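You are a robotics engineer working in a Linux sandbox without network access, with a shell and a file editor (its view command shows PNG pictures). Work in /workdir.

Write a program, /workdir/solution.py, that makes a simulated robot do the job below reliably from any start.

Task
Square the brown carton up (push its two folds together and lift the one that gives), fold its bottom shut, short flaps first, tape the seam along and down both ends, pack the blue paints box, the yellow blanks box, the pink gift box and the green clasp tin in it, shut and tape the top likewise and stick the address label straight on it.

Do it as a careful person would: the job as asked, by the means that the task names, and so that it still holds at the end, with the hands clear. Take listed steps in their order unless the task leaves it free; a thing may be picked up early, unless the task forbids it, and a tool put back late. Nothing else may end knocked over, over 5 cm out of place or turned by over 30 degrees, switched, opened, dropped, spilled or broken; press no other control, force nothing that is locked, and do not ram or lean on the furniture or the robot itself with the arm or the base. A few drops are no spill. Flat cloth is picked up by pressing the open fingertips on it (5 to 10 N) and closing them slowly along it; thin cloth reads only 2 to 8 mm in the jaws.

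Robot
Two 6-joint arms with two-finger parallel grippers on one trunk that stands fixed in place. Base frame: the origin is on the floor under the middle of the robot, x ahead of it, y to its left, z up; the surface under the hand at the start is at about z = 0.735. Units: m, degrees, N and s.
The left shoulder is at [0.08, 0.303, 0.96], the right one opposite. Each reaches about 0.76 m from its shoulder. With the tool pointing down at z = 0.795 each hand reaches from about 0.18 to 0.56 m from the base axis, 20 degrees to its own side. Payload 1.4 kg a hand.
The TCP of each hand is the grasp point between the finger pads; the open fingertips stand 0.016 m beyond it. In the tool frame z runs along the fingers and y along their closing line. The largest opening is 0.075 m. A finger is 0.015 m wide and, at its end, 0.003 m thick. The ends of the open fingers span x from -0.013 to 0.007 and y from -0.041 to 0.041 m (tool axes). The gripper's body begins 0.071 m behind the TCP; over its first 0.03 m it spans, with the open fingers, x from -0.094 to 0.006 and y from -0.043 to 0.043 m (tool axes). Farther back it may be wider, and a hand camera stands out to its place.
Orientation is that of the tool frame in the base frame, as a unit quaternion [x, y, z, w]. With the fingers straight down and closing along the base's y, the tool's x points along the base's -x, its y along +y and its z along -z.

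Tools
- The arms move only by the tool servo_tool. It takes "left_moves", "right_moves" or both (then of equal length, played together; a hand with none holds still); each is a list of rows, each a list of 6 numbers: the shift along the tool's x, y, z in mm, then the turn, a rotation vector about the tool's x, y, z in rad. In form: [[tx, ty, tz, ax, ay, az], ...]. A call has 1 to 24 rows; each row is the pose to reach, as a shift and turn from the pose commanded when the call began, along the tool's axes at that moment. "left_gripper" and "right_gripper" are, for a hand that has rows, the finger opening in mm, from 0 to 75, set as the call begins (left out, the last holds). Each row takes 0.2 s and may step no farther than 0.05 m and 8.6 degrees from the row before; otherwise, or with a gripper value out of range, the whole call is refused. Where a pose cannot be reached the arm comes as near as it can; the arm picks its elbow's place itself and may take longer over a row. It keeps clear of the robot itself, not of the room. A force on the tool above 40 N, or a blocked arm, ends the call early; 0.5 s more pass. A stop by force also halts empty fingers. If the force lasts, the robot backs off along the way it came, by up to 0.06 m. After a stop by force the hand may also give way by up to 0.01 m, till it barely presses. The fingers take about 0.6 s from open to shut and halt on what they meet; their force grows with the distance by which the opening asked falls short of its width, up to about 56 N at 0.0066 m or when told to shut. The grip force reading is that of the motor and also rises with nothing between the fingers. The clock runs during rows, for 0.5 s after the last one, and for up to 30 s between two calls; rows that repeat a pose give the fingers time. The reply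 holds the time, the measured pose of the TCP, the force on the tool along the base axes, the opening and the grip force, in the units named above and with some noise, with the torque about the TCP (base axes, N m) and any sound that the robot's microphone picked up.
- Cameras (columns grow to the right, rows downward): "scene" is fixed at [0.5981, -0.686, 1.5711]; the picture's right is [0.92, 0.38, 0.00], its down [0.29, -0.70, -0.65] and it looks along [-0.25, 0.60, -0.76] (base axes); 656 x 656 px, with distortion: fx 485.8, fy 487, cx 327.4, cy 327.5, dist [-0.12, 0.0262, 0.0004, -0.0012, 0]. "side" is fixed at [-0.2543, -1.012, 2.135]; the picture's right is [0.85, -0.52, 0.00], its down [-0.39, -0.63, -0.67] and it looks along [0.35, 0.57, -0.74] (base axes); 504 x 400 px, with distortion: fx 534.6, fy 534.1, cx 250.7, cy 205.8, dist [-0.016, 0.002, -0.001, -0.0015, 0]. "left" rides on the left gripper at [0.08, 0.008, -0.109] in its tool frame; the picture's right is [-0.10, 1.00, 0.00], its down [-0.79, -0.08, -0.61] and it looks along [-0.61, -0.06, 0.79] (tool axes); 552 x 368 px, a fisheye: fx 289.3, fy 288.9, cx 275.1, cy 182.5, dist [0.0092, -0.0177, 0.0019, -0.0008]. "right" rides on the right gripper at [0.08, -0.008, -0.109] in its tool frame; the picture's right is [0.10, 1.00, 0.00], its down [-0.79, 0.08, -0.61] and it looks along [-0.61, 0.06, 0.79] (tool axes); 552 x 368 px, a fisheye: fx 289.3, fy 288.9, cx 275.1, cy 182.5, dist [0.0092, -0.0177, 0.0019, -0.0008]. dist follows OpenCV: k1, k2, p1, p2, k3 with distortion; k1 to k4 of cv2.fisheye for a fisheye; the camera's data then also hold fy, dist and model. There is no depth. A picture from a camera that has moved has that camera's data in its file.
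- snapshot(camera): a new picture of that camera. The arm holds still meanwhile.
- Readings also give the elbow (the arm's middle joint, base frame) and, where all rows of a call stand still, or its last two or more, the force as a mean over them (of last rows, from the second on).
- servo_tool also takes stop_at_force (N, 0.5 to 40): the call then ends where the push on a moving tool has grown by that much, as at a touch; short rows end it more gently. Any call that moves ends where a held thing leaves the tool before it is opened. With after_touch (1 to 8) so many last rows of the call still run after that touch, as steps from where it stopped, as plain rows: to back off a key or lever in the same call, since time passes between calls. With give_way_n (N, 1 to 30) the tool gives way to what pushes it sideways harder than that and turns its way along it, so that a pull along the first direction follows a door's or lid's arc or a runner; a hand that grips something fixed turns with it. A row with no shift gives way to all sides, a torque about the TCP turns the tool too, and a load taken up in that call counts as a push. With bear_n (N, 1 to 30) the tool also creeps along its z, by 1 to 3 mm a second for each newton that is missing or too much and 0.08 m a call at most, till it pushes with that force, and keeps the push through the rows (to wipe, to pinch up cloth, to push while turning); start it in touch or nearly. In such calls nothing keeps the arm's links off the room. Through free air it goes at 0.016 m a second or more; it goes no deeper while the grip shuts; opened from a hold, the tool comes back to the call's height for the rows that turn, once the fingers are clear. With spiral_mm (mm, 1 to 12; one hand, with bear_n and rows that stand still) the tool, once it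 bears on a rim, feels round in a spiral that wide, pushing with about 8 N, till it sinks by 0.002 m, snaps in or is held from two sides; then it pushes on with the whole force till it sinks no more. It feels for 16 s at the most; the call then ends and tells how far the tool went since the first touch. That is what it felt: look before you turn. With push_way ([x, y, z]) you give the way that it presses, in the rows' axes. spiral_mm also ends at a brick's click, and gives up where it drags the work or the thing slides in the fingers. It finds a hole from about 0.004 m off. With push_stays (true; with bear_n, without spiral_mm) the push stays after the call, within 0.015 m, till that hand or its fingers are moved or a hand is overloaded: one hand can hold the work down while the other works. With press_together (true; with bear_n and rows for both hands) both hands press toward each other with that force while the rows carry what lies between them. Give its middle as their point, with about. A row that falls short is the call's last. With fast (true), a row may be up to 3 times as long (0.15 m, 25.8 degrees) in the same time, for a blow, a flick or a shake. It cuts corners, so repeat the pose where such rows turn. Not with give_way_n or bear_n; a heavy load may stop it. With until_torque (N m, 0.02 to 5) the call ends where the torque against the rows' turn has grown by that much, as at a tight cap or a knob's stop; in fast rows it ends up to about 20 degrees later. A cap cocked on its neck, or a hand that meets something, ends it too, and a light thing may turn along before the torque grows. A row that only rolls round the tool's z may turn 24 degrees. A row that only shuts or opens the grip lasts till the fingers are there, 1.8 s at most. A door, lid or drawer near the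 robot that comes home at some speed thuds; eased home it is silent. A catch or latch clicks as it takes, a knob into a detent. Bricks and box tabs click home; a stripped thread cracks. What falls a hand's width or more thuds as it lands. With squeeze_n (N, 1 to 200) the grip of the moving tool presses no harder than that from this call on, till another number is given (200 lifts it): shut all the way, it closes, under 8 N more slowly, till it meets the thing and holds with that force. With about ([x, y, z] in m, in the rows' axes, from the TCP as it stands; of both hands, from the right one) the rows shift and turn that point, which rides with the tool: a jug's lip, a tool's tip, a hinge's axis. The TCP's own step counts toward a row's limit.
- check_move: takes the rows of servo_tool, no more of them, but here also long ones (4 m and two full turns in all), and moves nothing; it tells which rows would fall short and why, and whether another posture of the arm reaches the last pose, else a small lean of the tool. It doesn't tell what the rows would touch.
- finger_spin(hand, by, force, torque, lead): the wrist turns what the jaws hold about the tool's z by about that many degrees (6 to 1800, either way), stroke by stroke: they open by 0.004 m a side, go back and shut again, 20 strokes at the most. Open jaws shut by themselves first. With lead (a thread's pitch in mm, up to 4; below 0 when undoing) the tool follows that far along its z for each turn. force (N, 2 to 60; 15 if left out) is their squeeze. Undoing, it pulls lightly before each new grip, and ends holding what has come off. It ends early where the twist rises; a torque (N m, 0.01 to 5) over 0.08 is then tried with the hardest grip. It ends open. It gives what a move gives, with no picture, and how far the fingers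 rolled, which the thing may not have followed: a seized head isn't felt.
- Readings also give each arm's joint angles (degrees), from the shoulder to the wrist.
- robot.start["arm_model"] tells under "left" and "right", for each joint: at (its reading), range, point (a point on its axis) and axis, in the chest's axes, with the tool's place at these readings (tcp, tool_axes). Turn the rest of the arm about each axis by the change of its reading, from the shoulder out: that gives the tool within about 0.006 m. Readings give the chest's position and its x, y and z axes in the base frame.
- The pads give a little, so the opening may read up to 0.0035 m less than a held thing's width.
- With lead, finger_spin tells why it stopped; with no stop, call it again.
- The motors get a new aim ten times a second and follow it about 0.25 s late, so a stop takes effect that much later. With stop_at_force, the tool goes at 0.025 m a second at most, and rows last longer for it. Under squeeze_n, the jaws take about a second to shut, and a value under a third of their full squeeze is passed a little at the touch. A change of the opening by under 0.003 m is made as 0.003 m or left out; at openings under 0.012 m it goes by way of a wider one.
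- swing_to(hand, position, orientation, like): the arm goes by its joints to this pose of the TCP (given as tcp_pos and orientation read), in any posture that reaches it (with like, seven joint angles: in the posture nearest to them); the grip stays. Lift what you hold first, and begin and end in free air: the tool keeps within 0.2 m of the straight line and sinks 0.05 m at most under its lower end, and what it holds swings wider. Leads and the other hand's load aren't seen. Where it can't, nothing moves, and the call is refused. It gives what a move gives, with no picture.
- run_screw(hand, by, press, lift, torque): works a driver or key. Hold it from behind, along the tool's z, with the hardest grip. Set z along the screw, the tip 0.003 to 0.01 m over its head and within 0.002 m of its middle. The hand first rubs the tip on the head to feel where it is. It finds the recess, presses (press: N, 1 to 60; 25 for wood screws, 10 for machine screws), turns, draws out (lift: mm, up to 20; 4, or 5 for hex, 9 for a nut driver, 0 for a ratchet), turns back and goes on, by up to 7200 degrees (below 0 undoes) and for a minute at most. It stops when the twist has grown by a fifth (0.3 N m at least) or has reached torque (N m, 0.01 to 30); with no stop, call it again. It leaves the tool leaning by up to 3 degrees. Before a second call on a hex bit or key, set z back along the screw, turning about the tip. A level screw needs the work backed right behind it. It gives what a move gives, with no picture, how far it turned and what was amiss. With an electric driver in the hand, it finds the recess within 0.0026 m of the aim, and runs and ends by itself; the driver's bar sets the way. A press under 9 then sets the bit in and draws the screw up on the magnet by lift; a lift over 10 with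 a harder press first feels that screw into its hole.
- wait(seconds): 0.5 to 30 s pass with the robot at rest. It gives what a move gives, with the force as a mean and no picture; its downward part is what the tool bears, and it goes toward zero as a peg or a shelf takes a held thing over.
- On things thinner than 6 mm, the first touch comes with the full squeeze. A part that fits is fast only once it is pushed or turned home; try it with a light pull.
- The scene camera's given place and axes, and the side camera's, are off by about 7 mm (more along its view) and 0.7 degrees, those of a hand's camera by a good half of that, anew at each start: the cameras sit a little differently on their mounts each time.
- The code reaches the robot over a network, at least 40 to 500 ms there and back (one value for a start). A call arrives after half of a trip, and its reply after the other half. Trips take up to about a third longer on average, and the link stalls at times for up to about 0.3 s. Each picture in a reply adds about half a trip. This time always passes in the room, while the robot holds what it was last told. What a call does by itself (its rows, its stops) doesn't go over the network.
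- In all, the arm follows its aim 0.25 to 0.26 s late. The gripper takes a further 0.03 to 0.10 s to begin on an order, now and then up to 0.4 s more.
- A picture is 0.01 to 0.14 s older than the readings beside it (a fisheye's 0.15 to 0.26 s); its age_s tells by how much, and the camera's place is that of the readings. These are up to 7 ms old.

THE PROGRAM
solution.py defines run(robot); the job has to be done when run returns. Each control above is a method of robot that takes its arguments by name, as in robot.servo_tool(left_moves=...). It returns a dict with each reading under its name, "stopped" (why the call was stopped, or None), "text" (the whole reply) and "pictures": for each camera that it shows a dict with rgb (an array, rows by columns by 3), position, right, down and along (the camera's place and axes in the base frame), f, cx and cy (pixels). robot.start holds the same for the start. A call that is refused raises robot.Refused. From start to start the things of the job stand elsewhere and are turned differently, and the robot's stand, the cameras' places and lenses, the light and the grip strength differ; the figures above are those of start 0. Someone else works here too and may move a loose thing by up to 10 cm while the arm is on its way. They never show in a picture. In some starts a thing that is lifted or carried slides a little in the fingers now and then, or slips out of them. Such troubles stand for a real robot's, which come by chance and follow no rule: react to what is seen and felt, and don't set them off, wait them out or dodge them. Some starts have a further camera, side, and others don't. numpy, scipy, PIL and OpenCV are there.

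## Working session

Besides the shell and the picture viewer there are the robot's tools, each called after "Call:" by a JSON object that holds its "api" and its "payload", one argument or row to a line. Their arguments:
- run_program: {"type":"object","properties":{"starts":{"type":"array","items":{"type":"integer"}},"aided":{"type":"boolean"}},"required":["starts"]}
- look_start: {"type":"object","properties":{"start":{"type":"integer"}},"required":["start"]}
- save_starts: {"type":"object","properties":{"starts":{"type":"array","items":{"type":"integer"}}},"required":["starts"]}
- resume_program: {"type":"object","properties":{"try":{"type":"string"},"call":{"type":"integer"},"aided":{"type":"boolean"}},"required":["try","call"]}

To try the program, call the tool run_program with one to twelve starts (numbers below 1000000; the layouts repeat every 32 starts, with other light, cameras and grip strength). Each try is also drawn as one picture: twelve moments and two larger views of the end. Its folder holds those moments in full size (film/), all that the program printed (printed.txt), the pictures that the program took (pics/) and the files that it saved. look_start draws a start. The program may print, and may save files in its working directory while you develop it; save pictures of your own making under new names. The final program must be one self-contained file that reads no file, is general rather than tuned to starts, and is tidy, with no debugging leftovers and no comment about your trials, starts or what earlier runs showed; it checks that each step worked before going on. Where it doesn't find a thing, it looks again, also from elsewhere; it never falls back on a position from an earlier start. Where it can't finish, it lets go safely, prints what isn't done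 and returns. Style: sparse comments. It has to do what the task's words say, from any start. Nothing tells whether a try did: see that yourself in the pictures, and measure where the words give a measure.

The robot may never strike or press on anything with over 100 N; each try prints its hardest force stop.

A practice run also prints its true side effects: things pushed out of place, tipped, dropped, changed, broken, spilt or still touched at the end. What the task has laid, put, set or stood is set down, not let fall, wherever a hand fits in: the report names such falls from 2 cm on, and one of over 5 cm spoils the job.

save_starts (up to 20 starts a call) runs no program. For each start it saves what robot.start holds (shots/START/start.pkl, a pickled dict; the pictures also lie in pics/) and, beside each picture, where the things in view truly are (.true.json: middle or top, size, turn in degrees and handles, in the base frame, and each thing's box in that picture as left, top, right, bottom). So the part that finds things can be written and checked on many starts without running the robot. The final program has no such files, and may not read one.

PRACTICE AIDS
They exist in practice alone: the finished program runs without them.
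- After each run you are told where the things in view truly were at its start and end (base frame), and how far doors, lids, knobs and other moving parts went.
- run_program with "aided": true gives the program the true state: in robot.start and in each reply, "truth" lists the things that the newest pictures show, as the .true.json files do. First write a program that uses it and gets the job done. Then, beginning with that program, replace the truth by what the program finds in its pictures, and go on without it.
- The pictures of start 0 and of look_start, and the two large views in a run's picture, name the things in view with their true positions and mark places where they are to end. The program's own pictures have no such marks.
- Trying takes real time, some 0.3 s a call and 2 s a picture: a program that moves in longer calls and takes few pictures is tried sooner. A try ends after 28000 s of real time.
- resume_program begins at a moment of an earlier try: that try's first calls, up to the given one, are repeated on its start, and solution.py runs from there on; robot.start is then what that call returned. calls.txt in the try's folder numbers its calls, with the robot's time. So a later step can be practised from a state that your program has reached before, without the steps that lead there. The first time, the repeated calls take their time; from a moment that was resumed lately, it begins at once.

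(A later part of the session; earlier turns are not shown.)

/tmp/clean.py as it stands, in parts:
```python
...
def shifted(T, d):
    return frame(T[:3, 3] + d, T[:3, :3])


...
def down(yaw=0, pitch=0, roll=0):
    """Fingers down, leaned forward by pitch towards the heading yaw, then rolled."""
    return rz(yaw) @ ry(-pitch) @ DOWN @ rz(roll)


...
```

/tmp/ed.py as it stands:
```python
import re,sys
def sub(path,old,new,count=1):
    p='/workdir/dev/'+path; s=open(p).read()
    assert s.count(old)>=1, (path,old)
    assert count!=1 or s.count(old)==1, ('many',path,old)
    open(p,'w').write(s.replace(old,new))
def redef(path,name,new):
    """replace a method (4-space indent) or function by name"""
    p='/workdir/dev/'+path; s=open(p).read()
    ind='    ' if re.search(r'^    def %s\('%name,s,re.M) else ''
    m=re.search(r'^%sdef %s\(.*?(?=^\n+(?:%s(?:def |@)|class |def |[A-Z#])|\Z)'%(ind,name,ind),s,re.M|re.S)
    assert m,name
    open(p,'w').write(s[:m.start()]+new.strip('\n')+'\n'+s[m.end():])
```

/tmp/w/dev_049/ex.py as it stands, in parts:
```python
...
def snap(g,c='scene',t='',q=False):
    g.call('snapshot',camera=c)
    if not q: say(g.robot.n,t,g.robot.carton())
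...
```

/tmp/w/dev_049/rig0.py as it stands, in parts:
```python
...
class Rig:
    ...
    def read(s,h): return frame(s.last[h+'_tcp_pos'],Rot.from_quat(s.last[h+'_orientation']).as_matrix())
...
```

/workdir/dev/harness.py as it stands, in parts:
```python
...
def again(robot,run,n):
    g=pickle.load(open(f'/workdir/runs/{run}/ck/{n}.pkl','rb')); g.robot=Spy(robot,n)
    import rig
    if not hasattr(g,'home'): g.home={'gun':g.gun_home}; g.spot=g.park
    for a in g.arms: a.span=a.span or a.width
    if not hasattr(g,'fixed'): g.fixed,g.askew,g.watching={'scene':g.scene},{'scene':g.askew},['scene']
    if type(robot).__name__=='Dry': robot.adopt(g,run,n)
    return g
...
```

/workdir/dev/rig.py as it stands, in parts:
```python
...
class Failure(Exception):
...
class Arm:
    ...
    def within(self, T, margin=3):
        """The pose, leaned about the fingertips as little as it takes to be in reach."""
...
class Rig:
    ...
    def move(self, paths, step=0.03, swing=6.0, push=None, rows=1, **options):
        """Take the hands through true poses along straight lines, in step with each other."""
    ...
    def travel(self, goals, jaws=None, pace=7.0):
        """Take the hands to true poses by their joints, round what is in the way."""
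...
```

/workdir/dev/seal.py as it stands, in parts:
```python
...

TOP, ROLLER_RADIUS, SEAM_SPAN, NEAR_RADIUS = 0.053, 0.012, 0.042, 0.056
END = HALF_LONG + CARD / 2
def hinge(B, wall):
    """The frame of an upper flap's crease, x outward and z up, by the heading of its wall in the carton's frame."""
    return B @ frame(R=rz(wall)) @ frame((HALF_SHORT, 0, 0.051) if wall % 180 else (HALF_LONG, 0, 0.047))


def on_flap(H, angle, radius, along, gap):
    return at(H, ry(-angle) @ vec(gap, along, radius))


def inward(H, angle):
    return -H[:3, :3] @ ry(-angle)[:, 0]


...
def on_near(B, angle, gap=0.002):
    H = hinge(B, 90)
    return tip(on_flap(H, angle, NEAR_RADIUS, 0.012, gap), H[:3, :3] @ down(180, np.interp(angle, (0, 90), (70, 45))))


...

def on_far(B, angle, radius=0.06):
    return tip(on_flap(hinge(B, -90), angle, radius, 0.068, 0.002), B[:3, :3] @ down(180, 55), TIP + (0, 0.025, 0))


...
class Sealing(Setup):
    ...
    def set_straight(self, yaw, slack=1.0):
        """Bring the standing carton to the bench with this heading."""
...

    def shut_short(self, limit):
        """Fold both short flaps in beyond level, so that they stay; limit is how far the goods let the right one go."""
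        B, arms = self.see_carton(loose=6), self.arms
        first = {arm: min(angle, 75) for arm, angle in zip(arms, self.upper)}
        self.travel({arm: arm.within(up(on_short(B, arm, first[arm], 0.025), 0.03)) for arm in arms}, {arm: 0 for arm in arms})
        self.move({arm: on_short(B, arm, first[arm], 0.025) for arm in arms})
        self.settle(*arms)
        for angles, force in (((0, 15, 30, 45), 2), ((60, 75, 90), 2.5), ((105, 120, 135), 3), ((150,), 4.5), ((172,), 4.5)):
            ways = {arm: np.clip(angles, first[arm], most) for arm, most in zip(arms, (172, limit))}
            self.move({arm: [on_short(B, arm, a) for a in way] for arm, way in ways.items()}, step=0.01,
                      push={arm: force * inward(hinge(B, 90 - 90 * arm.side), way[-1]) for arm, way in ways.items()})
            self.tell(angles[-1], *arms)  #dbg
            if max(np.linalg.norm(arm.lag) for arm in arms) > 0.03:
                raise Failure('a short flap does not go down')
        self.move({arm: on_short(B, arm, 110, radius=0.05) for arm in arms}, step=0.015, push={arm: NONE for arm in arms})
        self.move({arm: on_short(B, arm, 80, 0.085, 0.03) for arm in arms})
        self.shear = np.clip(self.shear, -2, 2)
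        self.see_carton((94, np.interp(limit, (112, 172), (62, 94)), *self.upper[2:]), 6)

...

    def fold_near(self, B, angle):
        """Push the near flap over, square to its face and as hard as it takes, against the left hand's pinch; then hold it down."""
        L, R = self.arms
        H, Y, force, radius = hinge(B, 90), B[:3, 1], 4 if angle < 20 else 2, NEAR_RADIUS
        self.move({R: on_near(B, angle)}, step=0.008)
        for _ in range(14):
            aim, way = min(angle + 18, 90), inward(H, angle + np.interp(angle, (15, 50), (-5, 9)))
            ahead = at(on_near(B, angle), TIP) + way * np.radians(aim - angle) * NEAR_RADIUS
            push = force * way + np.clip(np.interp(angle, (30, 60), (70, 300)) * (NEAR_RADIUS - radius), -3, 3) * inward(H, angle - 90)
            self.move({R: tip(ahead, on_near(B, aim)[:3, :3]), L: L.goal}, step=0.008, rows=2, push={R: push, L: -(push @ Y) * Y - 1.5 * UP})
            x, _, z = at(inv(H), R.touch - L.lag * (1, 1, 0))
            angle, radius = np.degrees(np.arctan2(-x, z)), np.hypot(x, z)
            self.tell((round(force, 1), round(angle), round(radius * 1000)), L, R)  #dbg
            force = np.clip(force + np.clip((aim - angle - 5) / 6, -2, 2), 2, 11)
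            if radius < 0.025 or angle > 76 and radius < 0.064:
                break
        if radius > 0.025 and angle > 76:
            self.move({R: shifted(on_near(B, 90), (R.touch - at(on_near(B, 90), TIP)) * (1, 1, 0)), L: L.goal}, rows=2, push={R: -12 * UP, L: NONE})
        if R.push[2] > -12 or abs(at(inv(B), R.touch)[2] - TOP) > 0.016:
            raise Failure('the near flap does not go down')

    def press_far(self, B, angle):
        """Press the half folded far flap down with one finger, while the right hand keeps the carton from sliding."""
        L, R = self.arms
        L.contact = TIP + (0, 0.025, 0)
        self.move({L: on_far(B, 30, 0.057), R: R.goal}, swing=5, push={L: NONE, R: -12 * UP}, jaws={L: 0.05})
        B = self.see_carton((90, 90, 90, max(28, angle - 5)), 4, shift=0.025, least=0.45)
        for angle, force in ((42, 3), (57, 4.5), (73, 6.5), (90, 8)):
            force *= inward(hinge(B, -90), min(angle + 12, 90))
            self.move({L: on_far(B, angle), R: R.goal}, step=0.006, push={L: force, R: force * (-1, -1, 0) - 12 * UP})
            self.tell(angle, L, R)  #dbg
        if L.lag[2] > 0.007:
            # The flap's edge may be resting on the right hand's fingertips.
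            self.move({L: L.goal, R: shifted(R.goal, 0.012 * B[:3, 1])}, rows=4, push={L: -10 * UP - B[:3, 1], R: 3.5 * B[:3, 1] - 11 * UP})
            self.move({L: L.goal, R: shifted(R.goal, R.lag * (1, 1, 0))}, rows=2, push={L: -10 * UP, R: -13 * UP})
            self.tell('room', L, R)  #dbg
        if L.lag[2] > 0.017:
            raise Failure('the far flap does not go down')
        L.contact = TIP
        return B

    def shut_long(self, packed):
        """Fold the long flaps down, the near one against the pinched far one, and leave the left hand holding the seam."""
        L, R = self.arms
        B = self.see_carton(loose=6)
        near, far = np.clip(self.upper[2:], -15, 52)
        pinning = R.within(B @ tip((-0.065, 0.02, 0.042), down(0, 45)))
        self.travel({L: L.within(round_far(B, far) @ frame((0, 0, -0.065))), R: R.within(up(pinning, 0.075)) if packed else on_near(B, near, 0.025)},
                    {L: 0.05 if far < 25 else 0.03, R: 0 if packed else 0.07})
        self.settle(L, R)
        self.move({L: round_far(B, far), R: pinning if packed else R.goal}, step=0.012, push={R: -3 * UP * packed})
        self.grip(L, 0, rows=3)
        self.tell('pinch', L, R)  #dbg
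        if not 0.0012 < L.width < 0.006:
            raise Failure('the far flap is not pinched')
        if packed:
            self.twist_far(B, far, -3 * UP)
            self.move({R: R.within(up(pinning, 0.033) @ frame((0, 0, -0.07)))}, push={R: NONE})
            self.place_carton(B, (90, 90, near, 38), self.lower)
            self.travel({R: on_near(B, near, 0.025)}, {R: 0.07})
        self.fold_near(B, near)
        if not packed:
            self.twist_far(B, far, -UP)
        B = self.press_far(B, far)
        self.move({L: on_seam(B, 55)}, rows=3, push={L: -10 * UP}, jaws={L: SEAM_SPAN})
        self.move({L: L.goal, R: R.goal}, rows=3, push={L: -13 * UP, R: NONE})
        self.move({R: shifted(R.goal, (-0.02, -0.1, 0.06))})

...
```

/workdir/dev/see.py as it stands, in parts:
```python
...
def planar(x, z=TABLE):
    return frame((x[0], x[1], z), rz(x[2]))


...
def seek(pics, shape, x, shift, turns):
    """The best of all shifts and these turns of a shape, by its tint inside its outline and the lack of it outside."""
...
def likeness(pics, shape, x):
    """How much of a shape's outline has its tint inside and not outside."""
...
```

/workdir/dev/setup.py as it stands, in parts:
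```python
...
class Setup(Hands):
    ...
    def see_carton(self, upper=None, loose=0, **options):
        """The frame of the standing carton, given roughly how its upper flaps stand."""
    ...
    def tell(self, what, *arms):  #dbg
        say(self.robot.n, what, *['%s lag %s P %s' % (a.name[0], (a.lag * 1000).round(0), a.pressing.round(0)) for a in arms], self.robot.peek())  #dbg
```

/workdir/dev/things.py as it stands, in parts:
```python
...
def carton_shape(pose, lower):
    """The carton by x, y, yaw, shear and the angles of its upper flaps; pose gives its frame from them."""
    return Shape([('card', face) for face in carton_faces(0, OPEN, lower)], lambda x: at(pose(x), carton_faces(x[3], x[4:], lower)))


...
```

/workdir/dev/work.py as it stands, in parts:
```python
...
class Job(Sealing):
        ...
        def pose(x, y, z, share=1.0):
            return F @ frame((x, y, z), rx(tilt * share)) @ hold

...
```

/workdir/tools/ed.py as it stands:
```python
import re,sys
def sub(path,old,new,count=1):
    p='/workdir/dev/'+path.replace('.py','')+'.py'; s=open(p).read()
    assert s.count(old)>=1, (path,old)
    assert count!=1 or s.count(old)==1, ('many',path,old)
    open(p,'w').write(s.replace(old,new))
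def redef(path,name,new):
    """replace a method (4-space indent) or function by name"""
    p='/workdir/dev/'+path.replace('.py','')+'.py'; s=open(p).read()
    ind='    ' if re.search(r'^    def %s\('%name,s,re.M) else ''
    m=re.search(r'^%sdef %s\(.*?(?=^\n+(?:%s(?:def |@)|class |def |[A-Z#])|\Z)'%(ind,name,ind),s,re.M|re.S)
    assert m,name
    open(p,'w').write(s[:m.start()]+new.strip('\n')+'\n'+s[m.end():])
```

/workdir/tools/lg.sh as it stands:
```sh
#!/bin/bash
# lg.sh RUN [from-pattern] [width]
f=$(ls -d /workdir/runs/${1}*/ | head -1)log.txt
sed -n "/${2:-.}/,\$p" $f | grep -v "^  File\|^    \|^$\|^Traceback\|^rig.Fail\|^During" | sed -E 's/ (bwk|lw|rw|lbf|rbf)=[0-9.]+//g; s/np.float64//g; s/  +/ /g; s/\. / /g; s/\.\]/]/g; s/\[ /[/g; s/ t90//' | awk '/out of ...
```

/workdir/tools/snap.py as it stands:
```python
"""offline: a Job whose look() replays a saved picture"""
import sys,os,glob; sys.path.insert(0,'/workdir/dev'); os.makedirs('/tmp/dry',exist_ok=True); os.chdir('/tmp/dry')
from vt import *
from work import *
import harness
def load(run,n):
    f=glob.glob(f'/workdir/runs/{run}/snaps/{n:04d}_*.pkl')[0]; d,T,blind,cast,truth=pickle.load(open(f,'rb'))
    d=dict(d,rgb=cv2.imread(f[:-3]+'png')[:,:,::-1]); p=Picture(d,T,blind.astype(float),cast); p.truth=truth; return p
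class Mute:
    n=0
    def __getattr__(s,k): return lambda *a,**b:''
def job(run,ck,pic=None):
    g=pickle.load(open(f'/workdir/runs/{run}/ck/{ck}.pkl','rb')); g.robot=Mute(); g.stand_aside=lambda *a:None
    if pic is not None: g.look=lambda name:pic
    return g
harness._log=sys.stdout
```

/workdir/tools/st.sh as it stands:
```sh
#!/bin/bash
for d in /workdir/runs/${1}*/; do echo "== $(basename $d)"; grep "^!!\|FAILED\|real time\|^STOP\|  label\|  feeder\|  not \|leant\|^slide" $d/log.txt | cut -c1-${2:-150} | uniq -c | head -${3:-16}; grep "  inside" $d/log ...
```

Call:
{"api": "resume_program", "payload": {
  "try": "075_start210",
  "call": 802,
  "aided": true
}}

```text
start 210: the program ran to its end; ended at 1367 s after 61 calls; force stops 0; side effects: none; picture: runs/077_start210/film.png
truly, at the start (base frame, m): brown carton middle [0.501, -0.018, 0.737], turned -97.0 degrees; blue paints box middle [0.6, 0.363, 0.754], turned -25.0 degrees; brown carton inside top [0.457, -0.013, 0.813], turned -97.0 degrees; yellow blanks box middle [0.484, 0.146, 0.752], turned -179.0 degrees; pink gift box middle [0.582, 0.172, 0.749], turned -119.0 degrees; green clasp tin middle [0.443, -0.55, 0.752], turned 140.0 degrees; address label middle [0.709, 0.227, 0.81], turned -88.0 degrees; brown carton back bottom flap middle [0.395, -0.156, 0.746], turned to 0.0 degrees (shut 90.0, open 0.0); brown carton right bottom flap middle [0.395, -0.192, 0.739], turned to -0.0 degrees (shut 90.0, open 0.0); brown carton back wall middle [0.484, -0.167, 0.746], turned to 178.0 degrees (shut 90.0, open 0.0); brown carton right wall middle [0.479, -0.202, 0.739], turned to 2.0 degrees (shut 90.0, open 0.0); brown carton left bottom flap middle [0.421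, 0.027, 0.743], turned to 0.0 degrees (shut 90.0, open 0.0); brown carton front bottom flap middle [0.413, -0.007, 0.737], turned to 0.0 degrees (shut 90.0, open 0.0); brown carton back top flap middle [0.572, -0.177, 0.746], turned to 0.0 degrees (shut 90.0, open 0.0); brown carton right top flap middle [0.564, -0.212, 0.739], turned to -0.0 degrees (shut 90.0, open 0.0); brown carton left wall middle [0.505, 0.017, 0.743], turned to 2.0 degrees (shut 90.0, open 0.0)
truly, at the end (base frame, m): brown carton middle [0.354, -0.026, 0.787], turned 113.0 degrees; address label middle [0.444, 0.013, 0.84], turned -157.0 degrees; brown carton right top flap middle [0.395, 0.071, 0.834], turned to 89.9 degrees (shut 90.0, open 0.0); brown carton right wall middle [0.381, 0.106, 0.787], turned to 91.2 degrees (shut 90.0, open 0.0); brown carton left top flap middle [0.455, -0.064, 0.833], turned to 91.9 degrees (shut 90.0, open 0.0); brown carton front top flap middle [0.389, -0.01, 0.838], turned to 90.0 degrees (shut 90.0, open 0.0); brown carton left wall middle [0.47, -0.1, 0.787], turned to 91.2 degrees (shut 90.0, open 0.0); brown carton back top flap middle [0.462, 0.017, 0.838], turned to 90.2 degrees (shut 90.0, open 0.0); red tape gun middle [0.589, -0.356, 0.764], turned 7.0 degrees; brown carton back wall middle [0.497, 0.032, 0.787], turned to 88.8 degrees (shut 90.0, open 0.0)
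truly, parts that move: brown carton back bottom flap turns from 90 (shut) to 0 (open) degrees: 0 at the start, 0 to 0 on the way, 0 at the end; brown carton right bottom flap turns from 90 (shut) to 0 (open) degrees: -0 at the start, -0 to -0 on the way, -0 at the end; brown carton back wall turns from 90 (shut) to 0 (open) degrees: 178 at the start, 88.8 to 178 on the way, 88.8 at the end; brown carton right wall turns from 90 (shut) to 0 (open) degrees: 2 at the start, 2 to 91.2 on the way, 91.2 at the end; brown carton left bottom flap turns from 90 (shut) to 0 (open) degrees: 0 at the start, 0 to 89.7 on the way, 89.7 at the end; brown carton front bottom flap turns from 90 (shut) to 0 (open) degrees: 0 at the start, 0 to 0 on the way, 0 at the end; brown carton back top flap turns from 90 (shut) to 0 (open) degrees: 0 at the start, 0 to 90.3 on the way, 90.2 at the end; brown carton right top flap turns from 90 (shut) to 0 (open) degrees: -0 at the start, -0 to 90 on the way, 89.9 at the end
```

```bash
cd /workdir && tools/lg.sh 077_start210 . 200 12 | grep -i "close\|feeder\|label"; tools/lg.sh 075_start102 'checkpoint 167' 200 48; sed -n '/^def down/,/^$/p' dev/geo.py
```

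```text
 close [0.711 0.222 2.256] [0.715 0.224 2.358 -0.003] 0.9300411522633745 226 0.94921875
813 ('label', 0.0) l lag [-1 1 3] P [4 -1 -2] 
 feeder 0.04462861567735672 1.0
 label [0.001 -0.022] -0.21642702409681647 1.0 84 0.9795918367346939
== checkpoint 167 short
 flaps -4,0:0.74/156 -3,65:0.63/123 51,-1:0.71/140 50,49:0.60/106
173 carton [0.431 0 ] [114 0 90 91 -5 -0] 0.13/7/0.3 0.94/149/1.0 | C[0.505, 0.035, 0.861] y113 bbfk=-4.8
175 carton [0.431 0.001] [114 1 90 91 -5 -0] 0.09/5/0.3 0.96/153/1.0 | C[0.505, 0.035, 0.861] y113 bbfk=-4.8
177 carton [0.431 0.001] [114 1 90 91 -5 -0] 0.13/7/0.3 0.95/152/1.0 | C[0.505, 0.035, 0.861] y113 bbfk=-4.8
183 pinch l lag [1 1 -2] P [0 -0 -0] r lag [-0 0 3] P [2 1 -1] 
185 (4, 12, 81) l lag [3 1 -1] P [-4 -2 -1] r lag [7 8 21] P [2 1 -1] 
186 ((3.4), 14, 42) l lag [9 3 -1] P [-5 -1 0] r lag [-9 2 -12] P [4 0 -1] 
187 ((5.2), 19, 53) l lag [8 3 -2] P [-7 -1 0] r lag [-6 5 -2] P [7 2 -0] 
188 ((6.6), 26, 65) l lag [8 3 -2] P [-8 -2 0] r lag [-0 9 9] P [7 2 -2] 
189 ((7.6), 35, 60) l lag [7 2 -2] P [-8 -2 0] r lag [0 8 5] P [6 2 -4] 
190 ((8.3), 45, 57) l lag [6 2 -2] P [-8 -2 -0] r lag [-0 6 4] P [6 2 -5] 
191 ((8.8), 55, 56) l lag [7 2 -2] P [-7 -1 -0] r lag [1 8 5] P [4 1 -7] 
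192 ((9.1), 68, 56) l lag [6 2 -2] P [-5 -1 -0] r lag [2 8 4] P [2 -0 -7] 
193 ((9.3), 86, 53) l lag [4 1 -2] P [-3 -0 -0] r lag [1 4 -3] P [-0 -1 -6] 
195 twist l lag [3 6 -2] P [-2 -0 -0] 
198 carton [0.44 0.001] [113 -5 90 91 91 26] 0.84/36/0.3 0.76/81/0.8 | C[0.506, 0.04, 0.861] y115 bbfk=90.4 btfk=6.5 fbf=25.3
199 42 l lag [4 5 0] P [-1 -2 -3] r lag [-1 -4 -1] P [2 1 -12] 
200 57 l lag [8 4 7] P [-1 -3 -6] r lag [-0 -3 -1] P [1 1 -12] 
201 73 l lag [15 5 13] P [-0 -3 -9] r lag [-1 -3 -2] P [0 1 -12] 
202 90 l lag [24 6 21] P [-1 -2 -11] r lag [-1 -3 -2] P [-0 1 -12] 
204 room l lag [24 13 3] P [-7 1 -7] r lag [-2 -1 -4] P [-1 -1 -12] 
208 hold l lag [19 8 -3] P [-2 -1 -13] 
210 carton [0.417 -0.011] [118 -4 90 90 90 90] 1.00/34/0.2 0.56/60/0.8 | C[0.488, 0.035, 0.861] y117 bbfk=53.3 btfk=12.5 fbf=25.7 ftf=-5.6
213 saw gun [0.4 -0.444 -95.351] 0.93/111 err [-7 -5.9 -0.4]
218 took gun 0.0217 [0.001 0.001 -0.002]
== checkpoint 219 gun
222 roll [-153.75 -45 112 0 0 ] at [-147 4 -51] P [-0.9 0.3 0.9] 
223 roll [-123.75 -45 112 1 0 ] at [-123 -2 -43] P [0.7 0.5 0.2] 
224 roll [-115.75 -45 112 1 0 ] at [-123 -5 -43] P [1.2 1 0.8] 
225 roll [-107.75 -45 112 1 0 ] at [-122 -8 -43] P [2 0.7 0.4] 
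226 roll [-129.75 -56 112 0 0 ] at [-131 -0 -56] P [-0.1 -0 0.5] 
227 roll [-123.75 -52 112 2 0 ] at [-124 -6 -40] P [2.1 -0.3 -1.3] 
228 roll [-123.75 -46 112 5.5 0.5 ] at [-117 -2 -39] P [4.8 0.5 -0.3] 
229 roll [-123.75 -12 112 5.5 0.5 ] at [-115 -3 -5] P [4.2 1.2 0.3] 
230 roll [-153.75 -12 112 0 0 ] at [-153 4 -12] P [2.1 -4.7 -4.2] 
!! tape_end (0.055,) the tape does not take hold
245 saw gun [0.4 -0.439 -94.349] 0.88/102 err [-10.3 -5.3 -0.3]
 flaps 50,25:0.72/139 47,90:0.60/102 87,25:0.57/112 89,90:0.57/100
251 carton [0.406 -0.006] [120 1 91 91 50 25] 0.48/21/0.3 0.79/117/1.0 | C[0.478, 0.038, 0.861] y120 bbfk=53.1 btfk=7.6 fbf=25.5
253 carton [0.406 -0.005] [120 1 91 91 50 25] 0.41/18/0.3 0.79/118/1.0 | C[0.478, 0.038, 0.861] y120 bbfk=53.1 btfk=7.6 fbf=25.5
255 carton [0.406 -0.006] [120 1 92 91 49 25] 0.45/20/0.3 0.79/117/1.0 | C[0.478, 0.038, 0.861] y120 bbfk=53.1 btfk=7.6 fbf=25.5
260 pinch l lag [1 0 1] P [0 -0 -1] r lag [-1 -1 -0] P [0 1 -0] 
262 (2, 64, 54) l lag [2 1 -0] P [-2 -0 -1] r lag [-0 0 1] P [1 1 -2] 
263 ((2.0), 76, 55) l lag [2 2 -1] P [-2 -0 -1] r lag [1 0 3] P [1 1 -3] 
265 twist l lag [3 3 -0] P [-2 0 -0] 
268 carton [0.415 -0.004] [118 -3 90 90 90 28] 0.97/33/0.2 0.78/79/0.7 | C[0.478, 0.039, 0.861] y121 bbfk=90.4 btfk=7.5 fbf=26.9
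269 42 l lag [2 4 -0] P [-1 -2 -3] r lag [1 -6 -1] P [1 2 -13] 
def down(yaw=0, pitch=0, roll=0):
    """Fingers down, leaned forward by pitch towards the heading yaw, then rolled."""
    return rz(yaw) @ ry(-pitch) @ DOWN @ rz(roll)
```

```bash
cd /workdir && for r in runs/06[5-9]*/ runs/07[0-5]*/; do [ -f $r/log.txt ] && grep -H "^[0-9]* hold \|^[0-9]* 90 l lag.*P.*r lag.*-1[0-9]\.\]" $r/log.txt | sed -E 's#runs/##; s#/log.txt##; s/  +/ /g; s/\. / /g; s/\.\]/]/g; s/ P .*//' | tr '\n' ';' | sed -E 's/;0[0-9]+_start[0-9]+:/; /g'; echo; done | grep . | cut -c1-260 | head -30
```

```text
065_start64/:225 90 l lag [3 2 3];065_start64/:230 hold l lag [ 1 -6 -2];065_start64/:612 90 l lag [12 -0 11];065_start64/:622 90 l lag [13 2 12];065_start64/:632 90 l lag [13 1 11];065_start64/:668 90 l lag [2 1 3];065_start64/:673 hold l lag [ 0 -6 -1];
065_start71/:255 hold l lag [12 -3 3];
065_start76/:211 90 l lag [4 2 4];065_start76/:216 hold l lag [ 1 -7 -2];
068_start69/:168 90 l lag [ -7 24 -13];
068_start71/:224 90 l lag [ 9 -0 12];068_start71/:230 90 l lag [ 4 -2 10];068_start71/:236 90 l lag [ 4 -1 10];068_start71/:272 90 l lag [ 4 -2 11];068_start71/:278 90 l lag [ 4 -2 10];068_start71/:284 90 l lag [ 3 -2 11];
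068_start76/:188 90 l lag [ 2 -0 3];068_start76/:192 hold l lag [ 2 -6 -1];068_start76/:524 90 l lag [ 3 -0 4];068_start76/:528 hold l lag [ 1 -7 -1];
068_start93/:204 90 l lag [3 5 3];068_start93/:208 hold l lag [ 3 -3 -2];
069_start69/:201 90 l lag [14 5 12];069_start69/:207 hold l lag [ 3 -6 -0];
069_start71/:215 90 l lag [ 8 -1 11];069_start71/:221 hold l lag [ 6 -8 5];069_start71/:606 90 l lag [ 8 -3 10];069_start71/:612 hold l lag [ 6 -8 5];
069_start93/:206 90 l lag [2 4 3];069_start93/:210 hold l lag [ 1 -4 -2];069_start93/:527 90 l lag [6 4 5];069_start93/:531 hold l lag [ 1 -3 -1];
069_start98/:186 90 l lag [2 2 2];069_start98/:190 hold l lag [ 2 -7 -3];069_start98/:536 90 l lag [4 1 3];069_start98/:540 hold l lag [ 2 -6 -3];
072_start102/:300 90 l lag [-3 -4 5];072_start102/:304 hold l lag [-2 -9 2];072_start102/:355 hold l lag [-5 -3 4];072_start102/:405 hold l lag [-4 -1 3];072_start102/:468 hold l lag [-4 -1 4];
072_start104/:317 90 l lag [3 2 3];072_start104/:321 hold l lag [ 3 -6 -1];072_start104/:421 hold l lag [-9 6 0];072_start104/:664 90 l lag [5 1 4];072_start104/:668 hold l lag [ 2 -5 -1];072_start104/:769 hold l lag [-11 7 -0];
072_start105/:180 90 l lag [5 1 4];072_start105/:184 hold l lag [ 4 -7 0];072_start105/:210 hold l lag [-2 1 -0];072_start105/:281 hold l lag [1 1 1];072_start105/:352 hold l lag [1 1 0];
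072_start99/:207 90 l lag [ 4 -1 5];072_start99/:211 hold l lag [ 2 -7 -1];072_start99/:311 hold l lag [-9 3 0];072_start99/:536 90 l lag [ 7 -1 4];072_start99/:540 hold l lag [ 1 -7 -1];072_start99/:652 hold l lag [-13 5 -1];
075_start102/:202 90 l lag [24 6 21];075_start102/:208 hold l lag [19 8 -3];075_start102/:272 90 l lag [14 4 12];075_start102/:278 hold l lag [ 7 -6 2];075_start102/:394 hold l lag [-8 5 2];
075_start201/:196 90 l lag [3 3 2];075_start201/:200 hold l lag [ 3 -4 -2];075_start201/:311 hold l lag [-9 8 -2];075_start201/:580 90 l lag [4 1 2];075_start201/:584 hold l lag [ 2 -5 -2];075_start201/:694 hold l lag [-13 8 -1];
075_start210/:234 90 l lag [6 2 4];075_start210/:238 hold l lag [ 4 -6 -1];075_start210/:351 hold l lag [-9 7 1];075_start210/:599 90 l lag [6 2 3];075_start210/:603 hold l lag [ 1 -5 -1];075_start210/:717 hold l lag [-11 7 0];
075_start225/:222 90 l lag [ 9 0 10];075_start225/:228 hold l lag [ 5 -10 5];075_start225/:339 hold l lag [-7 2 5];075_start225/:608 90 l lag [11 1 9];075_start225/:614 hold l lag [ 5 -11 5];075_start225/:729 hold l lag [-8 3 5];075_start225/:774 hold l lag [-
```

```bash
cd /workdir && cat > /tmp/e.py <<'EOF'
exec(open('/workdir/tools/ed.py').read())
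redef('seal','fold_near','''
    def fold(self, arm, H, pose, angle, force, brace):
        """Push a long flap over, square to its face and as hard as it takes, and hold it down; the other hand keeps the carton in place."""
        other, radius = self.other(arm), LONG_RADIUS
        rest = other.lag
        for _ in range(14):
            aim, way = min(angle + 18, 90), inward(H, angle + np.interp(angle, (15, 50), (-5, 9)))
            ahead = at(pose(angle), arm.contact) + way * np.radians(aim - angle) * LONG_RADIUS
            push = force * way + np.clip(np.interp(angle, (30, 60), (70, 300)) * (LONG_RADIUS - radius), -3, 3) * inward(H, angle - 90)
            self.move({arm: tip(ahead, pose(aim)[:3, :3], arm.contact), other: other.goal}, step=0.008, rows=2,
                      push={arm: push, other: push * (-1, -1, 0) - brace * UP})
            x, _, z = at(inv(H), arm.touch - (other.lag - rest) * (1, 1, 0))
            angle, radius = np.degrees(np.arctan2(-x, z)), np.hypot(x, z)
            self.tell((round(force, 1), round(angle), round(radius * 1000)), arm, other)  #dbg
            force = np.clip(force + np.clip((aim - angle - 5) / 6, -2, 2), 2, 11)
            if radius < 0.025 or angle > 76 and radius < 0.066:
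                break
        if radius < 0.025 or angle < 66:
            raise Failure('a long flap does not go down')
        flat = shifted(pose(90), (arm.touch - at(pose(90), arm.contact)) * (1, 1, 0))
        self.move({arm: flat, other: other.goal}, rows=2, push={arm: -12 * UP, other: -brace * UP})
        self.tell('flat', arm, other)  #dbg
        if abs(arm.lag[2]) > 0.018:
            raise Failure('a long flap does not go down')
''')
redef('seal','press_far','''
    def press_far(self, B, angle):
        """Press the half folded far flap down with one finger, while the right hand holds the near one."""
        L, R = self.arms
        L.contact = TIP + (0, 0.025, 0)
        self.move({L: on_far(B, 30), R: R.goal}, swing=5, push={L: NONE, R: -12 * UP}, jaws={L: 0.05})
        B = self.see_carton((90, 90, 90, max(28, angle - 5)), 4, shift=0.025, least=0.45)
        self.fold(L, hinge(B, -90), lambda angle: on_far(B, angle), 30, 3, 12)
        if L.lag[2] > 0.007:
            # The flap's edge may be resting on the right hand's fingertips.
            self.move({L: L.goal, R: shifted(R.goal, 0.012 * B[:3, 1])}, rows=4, push={L: -11 * UP - B[:3, 1], R: 3.5 * B[:3, 1] - 11 * UP})
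            self.move({L: L.goal, R: shifted(R.goal, R.lag * (1, 1, 0))}, rows=2, push={L: -11 * UP, R: -12 * UP})
            self.tell('room', L, R)  #dbg
        L.contact = TIP
        return B
''')
sub('seal',"        self.fold_near(B, near)\n","        self.move({R: on_near(B, near)}, step=0.008)\n        self.fold(R, hinge(B, 90), lambda angle: on_near(B, angle), near, 4 if near < 20 else 2, 1.5)\n")
sub('seal',"NEAR_RADIUS = 0.053, 0.012, 0.042, 0.056","LONG_RADIUS = 0.053, 0.012, 0.042, 0.057")
sub('seal',"angle, NEAR_RADIUS,","angle, LONG_RADIUS,")
sub('seal',"def on_far(B, angle, radius=0.06):\n    return tip(on_flap(hinge(B, -90), angle, radius,","def on_far(B, angle):\n    return tip(on_flap(hinge(B, -90), angle, LONG_RADIUS,")
sub('seal',"    def shut_short(self, limit):",'''    def spread_long(self):
        """Bend the long flaps outward from inside, for if they lean in they block the short ones."""
        (L, R), B = self.arms, self.box

        def inside(angle, high=0.0):
            return {arm: arm.within(tip(on_flap(hinge(B, -90 * arm.side), angle, LONG_RADIUS, 0, -0.005) + high * UP,
                                        B[:3, :3] @ down(90 + 90 * arm.side, 30))) for arm in self.arms}

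        clear = min(max(self.upper[2:]) + 14, 35)
        self.travel(inside(clear, 0.05), {L: 0, R: 0})
        self.move(inside(clear), step=0.015)
        self.move(inside(-5), step=0.008)
        for force in (2, 3.5, 5, 6.5, 8):
            self.move(inside(-18), step=0.008, rows=2, push={arm: -arm.side * force * B[:3, 1] for arm in self.arms})
            self.tell(('spread', force), L, R)  #dbg
            if (L.lag - R.lag) @ B[:3, 1] < 0.004:
                break
        self.move(inside(10), step=0.012, push={L: NONE, R: NONE})
        self.move(inside(10, 0.05))

    def shut_short(self, limit):''')
EOF
python3 /tmp/e.py; grep -n NEAR_RADIUS dev/*.py; cat > solution.py <<'EOF'
import sys; sys.path.insert(0,'/workdir/dev')
from work import *
from harness import *
@guarded
def run(robot):
    g=again(robot,'075_start102',489)
    g.set_straight(SEAM)
    g.robot.peeking=1
    for k in range(2):
        g.see_carton(loose=6)
        g.spread_long()
    g.see_carton(loose=6)
EOF
```

```text
(no output)
```

Call:
{"api": "resume_program", "payload": {
  "try": "075_start102",
  "call": 489,
  "aided": true
}}

```text
start 102: the program ran to its end; ended at 825 s after 40 calls; force stops 0; side effects: none; picture: runs/078_start102/film.png
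truly, at the start (base frame, m): blue paints box middle [0.506, 0.427, 0.754], turned 167.0 degrees; brown carton inside top [0.489, 0.224, 0.813], turned -83.0 degrees; yellow blanks box middle [0.409, 0.4, 0.752], turned -86.0 degrees; pink gift box middle [0.446, 0.547, 0.749], turned 120.0 degrees; green clasp tin middle [0.581, -0.476, 0.752], turned 93.0 degrees; address label middle [0.62, 0.466, 0.81], turned -98.0 degrees; brown carton back bottom flap middle [0.463, 0.069, 0.746], turned to 0.0 degrees (shut 90.0, open 0.0); brown carton right bottom flap middle [0.471, 0.035, 0.739], turned to -0.0 degrees (shut 90.0, open 0.0); brown carton front bottom flap middle [0.445, 0.218, 0.737], turned to 0.0 degrees (shut 90.0, open 0.0); brown carton back wall middle [0.551, 0.08, 0.746], turned to 178.0 degrees (shut 90.0, open 0.0); brown carton right wall middle [0.556, 0.045, 0.739], turned to 2.0 degrees (shut 90.0, open 0.0); brown carton left bottom flap middle [0.444, 0.253, 0.743], turned to 0.0 degrees (shut 90.0, open 0.0); brown carton left wall middle [0.529, 0.264, 0.743], turned to 2.0 degrees (shut 90.0, open 0.0); brown carton right top flap middle [0.64, 0.056, 0.739], turned to -0.0 degrees (shut 90.0, open 0.0); brown carton back top flap middle [0.639, 0.091, 0.746], turned to 0.0 degrees (shut 90.0, open 0.0)
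truly, at the end (base frame, m): brown carton middle [0.519, 0.028, 0.787], turned -72.0 degrees; blue paints box middle [0.506, 0.427, 0.754], turned 167.0 degrees; brown carton inside top [0.446, 0.003, 0.743], turned -72.0 degrees; yellow blanks box middle [0.409, 0.4, 0.752], turned -86.0 degrees; pink gift box middle [0.446, 0.547, 0.749], turned 120.0 degrees; green clasp tin middle [0.581, -0.476, 0.752], turned 93.0 degrees; address label middle [0.62, 0.466, 0.81], turned -98.0 degrees; brown carton front top flap middle [0.519, 0.028, 0.876], turned to -1.4 degrees (shut 90.0, open 0.0); brown carton back top flap middle [0.373, -0.024, 0.876], turned to -1.5 degrees (shut 90.0, open 0.0); brown carton right top flap middle [0.482, -0.104, 0.872], turned to -0.0 degrees (shut 90.0, open 0.0); brown carton left top flap middle [0.411, 0.107, 0.872], turned to 0.8 degrees (shut 90.0, open 0.0); brown carton back wall middle [0.374, -0.024, 0.787], turned to 91.3 degrees (shut 90.0, open 0.0); brown carton left wall middle [0.411, 0.108, 0.787], turned to 88.7 degrees (shut 90.0, open 0.0); brown carton right wall middle [0.482, -0.104, 0.787], turned to 88.7 degrees (shut 90.0, open 0.0); brown carton front bottom flap middle [0.482, 0.016, 0.737], turned to 90.3 degrees (shut 90.0, open 0.0); brown carton left bottom flap middle [0.423, 0.072, 0.741], turned to 90.0 degrees (shut 90.0, open 0.0)
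truly, parts that move: brown carton back bottom flap turns from 90 (shut) to 0 (open) degrees: 0 at the start, -15.3 to 90.5 on the way, 90.1 at the end; brown carton right bottom flap turns from 90 (shut) to 0 (open) degrees: -0 at the start, -0 to 172 on the way, 90 at the end; brown carton front bottom flap turns from 90 (shut) to 0 (open) degrees: 0 at the start, 0 to 90.4 on the way, 90.3 at the end; brown carton back wall turns from 90 (shut) to 0 (open) degrees: 178 at the start, 45 to 178 on the way, 91.3 at the end; brown carton right wall turns from 90 (shut) to 0 (open) degrees: 2 at the start, 2 to 135 on the way, 88.7 at the end; brown carton left bottom flap turns from 90 (shut) to 0 (open) degrees: 0 at the start, 0 to 172 on the way, 90 at the end; brown carton left wall turns from 90 (shut) to 0 (open) degrees: 2 at the start, 2 to 135 on the way, 88.7 at the end; brown carton right top flap turns from 90 (shut) to 0 (open) degrees: -0 at the start, -0 to -0 on the way, -0 at the end
```

```bash
cd /workdir && tools/lg.sh 078_start102 . 200 30
```

```text
491 carton [0.44 -0.012] [113 -1 -2 5 1 -3] 0.81/57/0.4 0.89/112/1.0 | C[0.514, 0.031, 0.787] y-68 btfk=7.2
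493 carton [0.44 -0.012] [112 -1 -2 6 1 -3] 0.81/57/0.4 0.89/112/1.0 | C[0.514, 0.031, 0.787] y-68 btfk=7.2
 [496] servo_tool None ['right hand out of reach, approached as far as the arm can: row 15 (row 15: the arm would meet the other arm; short by 0.01 m and 4.0 degrees)']
 [498] servo_tool None ['right hand out of reach, approached as far as the arm can: row 1 (row 1: the arm would meet the other arm; short by 0.017 m and 1.0 degrees)']
503 ('spread', 2) l lag [-4 -4 -0] P [2 2 0] r lag [6 4 9] P [-2 -0 -4] C[0.514, 0.026, 0.787] y-71 bbfk=90.2 btfk=-5.7 fbf=90.3 ftf=-8.3
505 ('spread', 3.5) l lag [0 -3 -0] P [4 1 -1] r lag [3 2 8] P [-3 -1 -3] C[0.516, 0.027, 0.787] y-71 bbfk=90.2 btfk=-9.9 fbf=90.3 ftf=-9.5
507 ('spread', 5) l lag [3 -1 1] P [5 1 -2] r lag [2 2 8] P [-5 -1 -3] C[0.519, 0.028, 0.788] y-71 bbfk=90.2 btfk=-11.3 fbf=90.3 ftf=-10.5
512 carton [0.441 -0.012] [109 -1 -3 5 -0 -4] 0.73/49/0.4 0.84/73/0.7 | C[0.516, 0.027, 0.787] y-71 bbfk=90.2 fbf=90.3
 [516] servo_tool None ['right hand out of reach, approached as far as the arm can: row 2 (row 2: the arm would meet the other arm; short by 0.003 m and 0.0 degrees)']
 [517] servo_tool None ['right hand out of reach, approached as far as the arm can: row 1 (row 1: the arm would meet the other arm; short by 0.028 m and 2.0 degrees)']
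520 ('spread', 2) l lag [-4 -3 -0] P [2 1 0] r lag [6 4 7] P [-2 -1 -2] C[0.517, 0.028, 0.787] y-72 bbfk=90.1 btfk=-8.2 fbf=90.3 ftf=-8.5
522 ('spread', 3.5) l lag [0 -2 -1] P [4 1 -1] r lag [4 5 7] P [-3 -1 -3] C[0.52, 0.027, 0.787] y-72 bbfk=90.1 btfk=-9.9 fbf=90.3 ftf=-9.5
524 ('spread', 5) l lag [2 -1 -1] P [5 1 -1] r lag [3 4 7] P [-5 -2 -3] C[0.52, 0.028, 0.788] y-72 bbfk=90.1 btfk=-11.1 fbf=90.3 ftf=-10.7
529 carton [0.443 -0.011] [108 -1 -3 6 -1 -5] 0.70/49/0.4 0.88/79/0.7 | C[0.519, 0.028, 0.787] y-72 bbfk=90.1 fbf=90.3
real time 39
```

```bash
cd /workdir && cat > /tmp/t.py <<'EOF'
exec(open('/workdir/tools/snap.py').read())
import re
harness._log=open('/dev/null','w')
for run in sorted(os.listdir('/workdir/runs')):
    if not ('069'<=run[:3]<='075') or not os.path.exists(f'/workdir/runs/{run}/snaps') or not os.path.exists(f'/workdir/runs/{run}/log.txt'): continue
    lines=open(f'/workdir/runs/{run}/log.txt').read().split('\n')
    for i,l in enumerate(lines):
        m=re.match(r'(\d+) hold ',l)
        if not m: continue
        c=next((k for k in lines[i+1:i+3] if re.match(r'\d+ carton',k)),None)
        if not c: continue
        n=int(m[1]); n2=int(c.split()[0]); v=[float(a) for a in re.findall(r'-?\d+\.?\d*',c.split('|')[0].split('carton')[1])[:8]]
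        try: pics=[load(run,k) for k in range(n+1,n2+1)]
        except Exception as e: continue
        packed=any('top' in k and k.startswith('#####') for k in lines[:i])
        high=TABLE+(0.053 if packed else 0.127); lower=SHUT if packed else OPEN
        shape=carton_shape(lambda x: planar(x,high),lower); fits=[]
        for near,far in itertools.product((45,90),(45,90)):
            x=np.r_[v[:4],90,90,near,far]
            x=seek(pics,shape,x,0.03,range(-12,13,6))
            for k in (6,7):
                angles=(90,) if x[k]==90 else x[k]+np.arange(-20,21,8)
                x=max((np.r_[x[:k],a,x[k+1:]] for a in angles),key=lambda x:likeness(pics,shape,x))
            fits.append(Fit(pics,shape,x,(0.03,0.03,10,2,5,5,5,5),(9,6,4,3,2.5)))
        sc=[f.support+(f.count-np.abs(f.x[4:]-90).sum())/2000 for f in fits]
        print(run,n,len(pics),' '.join('%.2f'%s for s in sc),'margin %.2f'%(sc[3]-max(sc[:3])),' '.join(re.findall(r'(?:bbfk|fbf|btfk|ftf)=\S+',c)),flush=True)
EOF
python3 /tmp/t.py 2>&1 | cut -c1-140 | head -60
```

```text
072_start102 304 1 0.97 1.00 0.92 0.95 margin -0.04 bbfk=90.4 fbf=19.7 ftf=2.8
072_start102 355 1 0.96 0.95 0.95 1.04 margin 0.08 bbfk=90.4 fbf=17.4
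072_start102 405 1 0.98 0.97 1.00 1.01 margin 0.01 bbfk=90.4 fbf=17.5
072_start102 468 1 0.97 0.99 0.97 1.00 margin 0.02 bbfk=90.4 fbf=17.4
072_start104 321 1 0.98 1.01 1.00 1.01 margin 0.00 bbfk=90.5 fbf=90.4
072_start104 421 1 1.01 1.03 1.04 1.05 margin 0.01 bbfk=90.3 fbf=90.1
072_start104 668 1 0.89 0.90 0.93 0.94 margin 0.01 bbfk=90 btfk=90.3 fbf=90 ftf=90.3
072_start104 769 1 0.93 0.94 0.97 0.98 margin 0.02 bbfk=90 btfk=90.1 fbf=90 ftf=90.1
072_start105 184 1 0.91 0.96 0.95 1.00 margin 0.04 bbfk=90.5 btfk=7.4 fbf=90.4 ftf=3.2
072_start105 210 1 0.89 0.96 0.94 1.02 margin 0.05 bbfk=90.4 fbf=90.4
072_start105 281 1 0.84 0.89 0.87 0.93 margin 0.04 bbfk=90.4 fbf=90.3
072_start105 352 1 0.85 0.91 0.88 0.94 margin 0.03 bbfk=90.4 fbf=90.3
072_start99 211 1 0.89 0.91 0.95 0.96 margin 0.01 bbfk=90.5 btfk=5.5 fbf=90.1
072_start99 311 1 0.99 1.00 1.02 1.05 margin 0.03 bbfk=90.3 fbf=90.4
072_start99 540 1 0.90 0.91 0.91 0.93 margin 0.02 bbfk=90 btfk=90.3 fbf=90 ftf=90.2
072_start99 652 1 0.94 0.95 0.98 0.99 margin 0.01 bbfk=90 btfk=90.1 fbf=90 ftf=90.2
075_start102 208 2 0.68 0.68 0.77 0.69 margin -0.08 bbfk=53.3 btfk=12.5 fbf=25.7 ftf=-5.6
075_start102 278 2 0.66 0.67 0.65 0.71 margin 0.04 bbfk=90.4 btfk=9.6 fbf=90.4
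075_start102 394 2 0.90 0.94 0.93 0.96 margin 0.02 bbfk=90.2 btfk=7.3 fbf=90
075_start201 200 2 0.63 0.66 0.70 0.74 margin 0.03 bbfk=90.5 btfk=6.3 fbf=90.4
075_start201 311 2 0.88 0.95 0.93 1.01 margin 0.06 bbfk=90.3 fbf=90.4
075_start201 584 2 0.81 0.93 0.87 0.98 margin 0.05 bbfk=90 btfk=90.3 fbf=90 ftf=90.3
075_start201 694 2 0.86 0.94 0.95 1.00 margin 0.05 bbfk=90 btfk=90.2 fbf=90 ftf=90.1
075_start210 238 2 0.61 0.69 0.60 0.71 margin 0.02 bbfk=90.6 btfk=6.5 fbf=90.4 ftf=2.9
075_start210 351 2 0.81 0.94 0.97 1.05 margin 0.09 bbfk=90.3 fbf=90.1
075_start210 603 2 0.77 0.92 0.86 0.98 margin 0.06 bbfk=90 btfk=90.3 fbf=90 ftf=90.3
075_start210 717 2 0.74 0.83 0.87 1.00 margin 0.13 bbfk=90 btfk=90.1 fbf=90 ftf=90
075_start225 228 2 0.85 0.87 0.86 0.88 margin 0.02 bbfk=90.4 fbf=90.2 ftf=2.7
075_start225 339 2 0.99 0.99 1.02 1.04 margin 0.03 bbfk=90.2 fbf=90.1
075_start225 614 2 0.75 0.78 0.76 0.79 margin 0.01 bbfk=90 btfk=90.3 fbf=90 ftf=90.3
075_start225 729 2 0.91 0.94 0.96 0.98 margin 0.02 bbfk=90 btfk=90.1 fbf=90 ftf=89.8
075_start225 774 2 0.90 0.92 0.94 0.98 margin 0.04 bbfk=90 btfk=90.3 fbf=90 ftf=90
```

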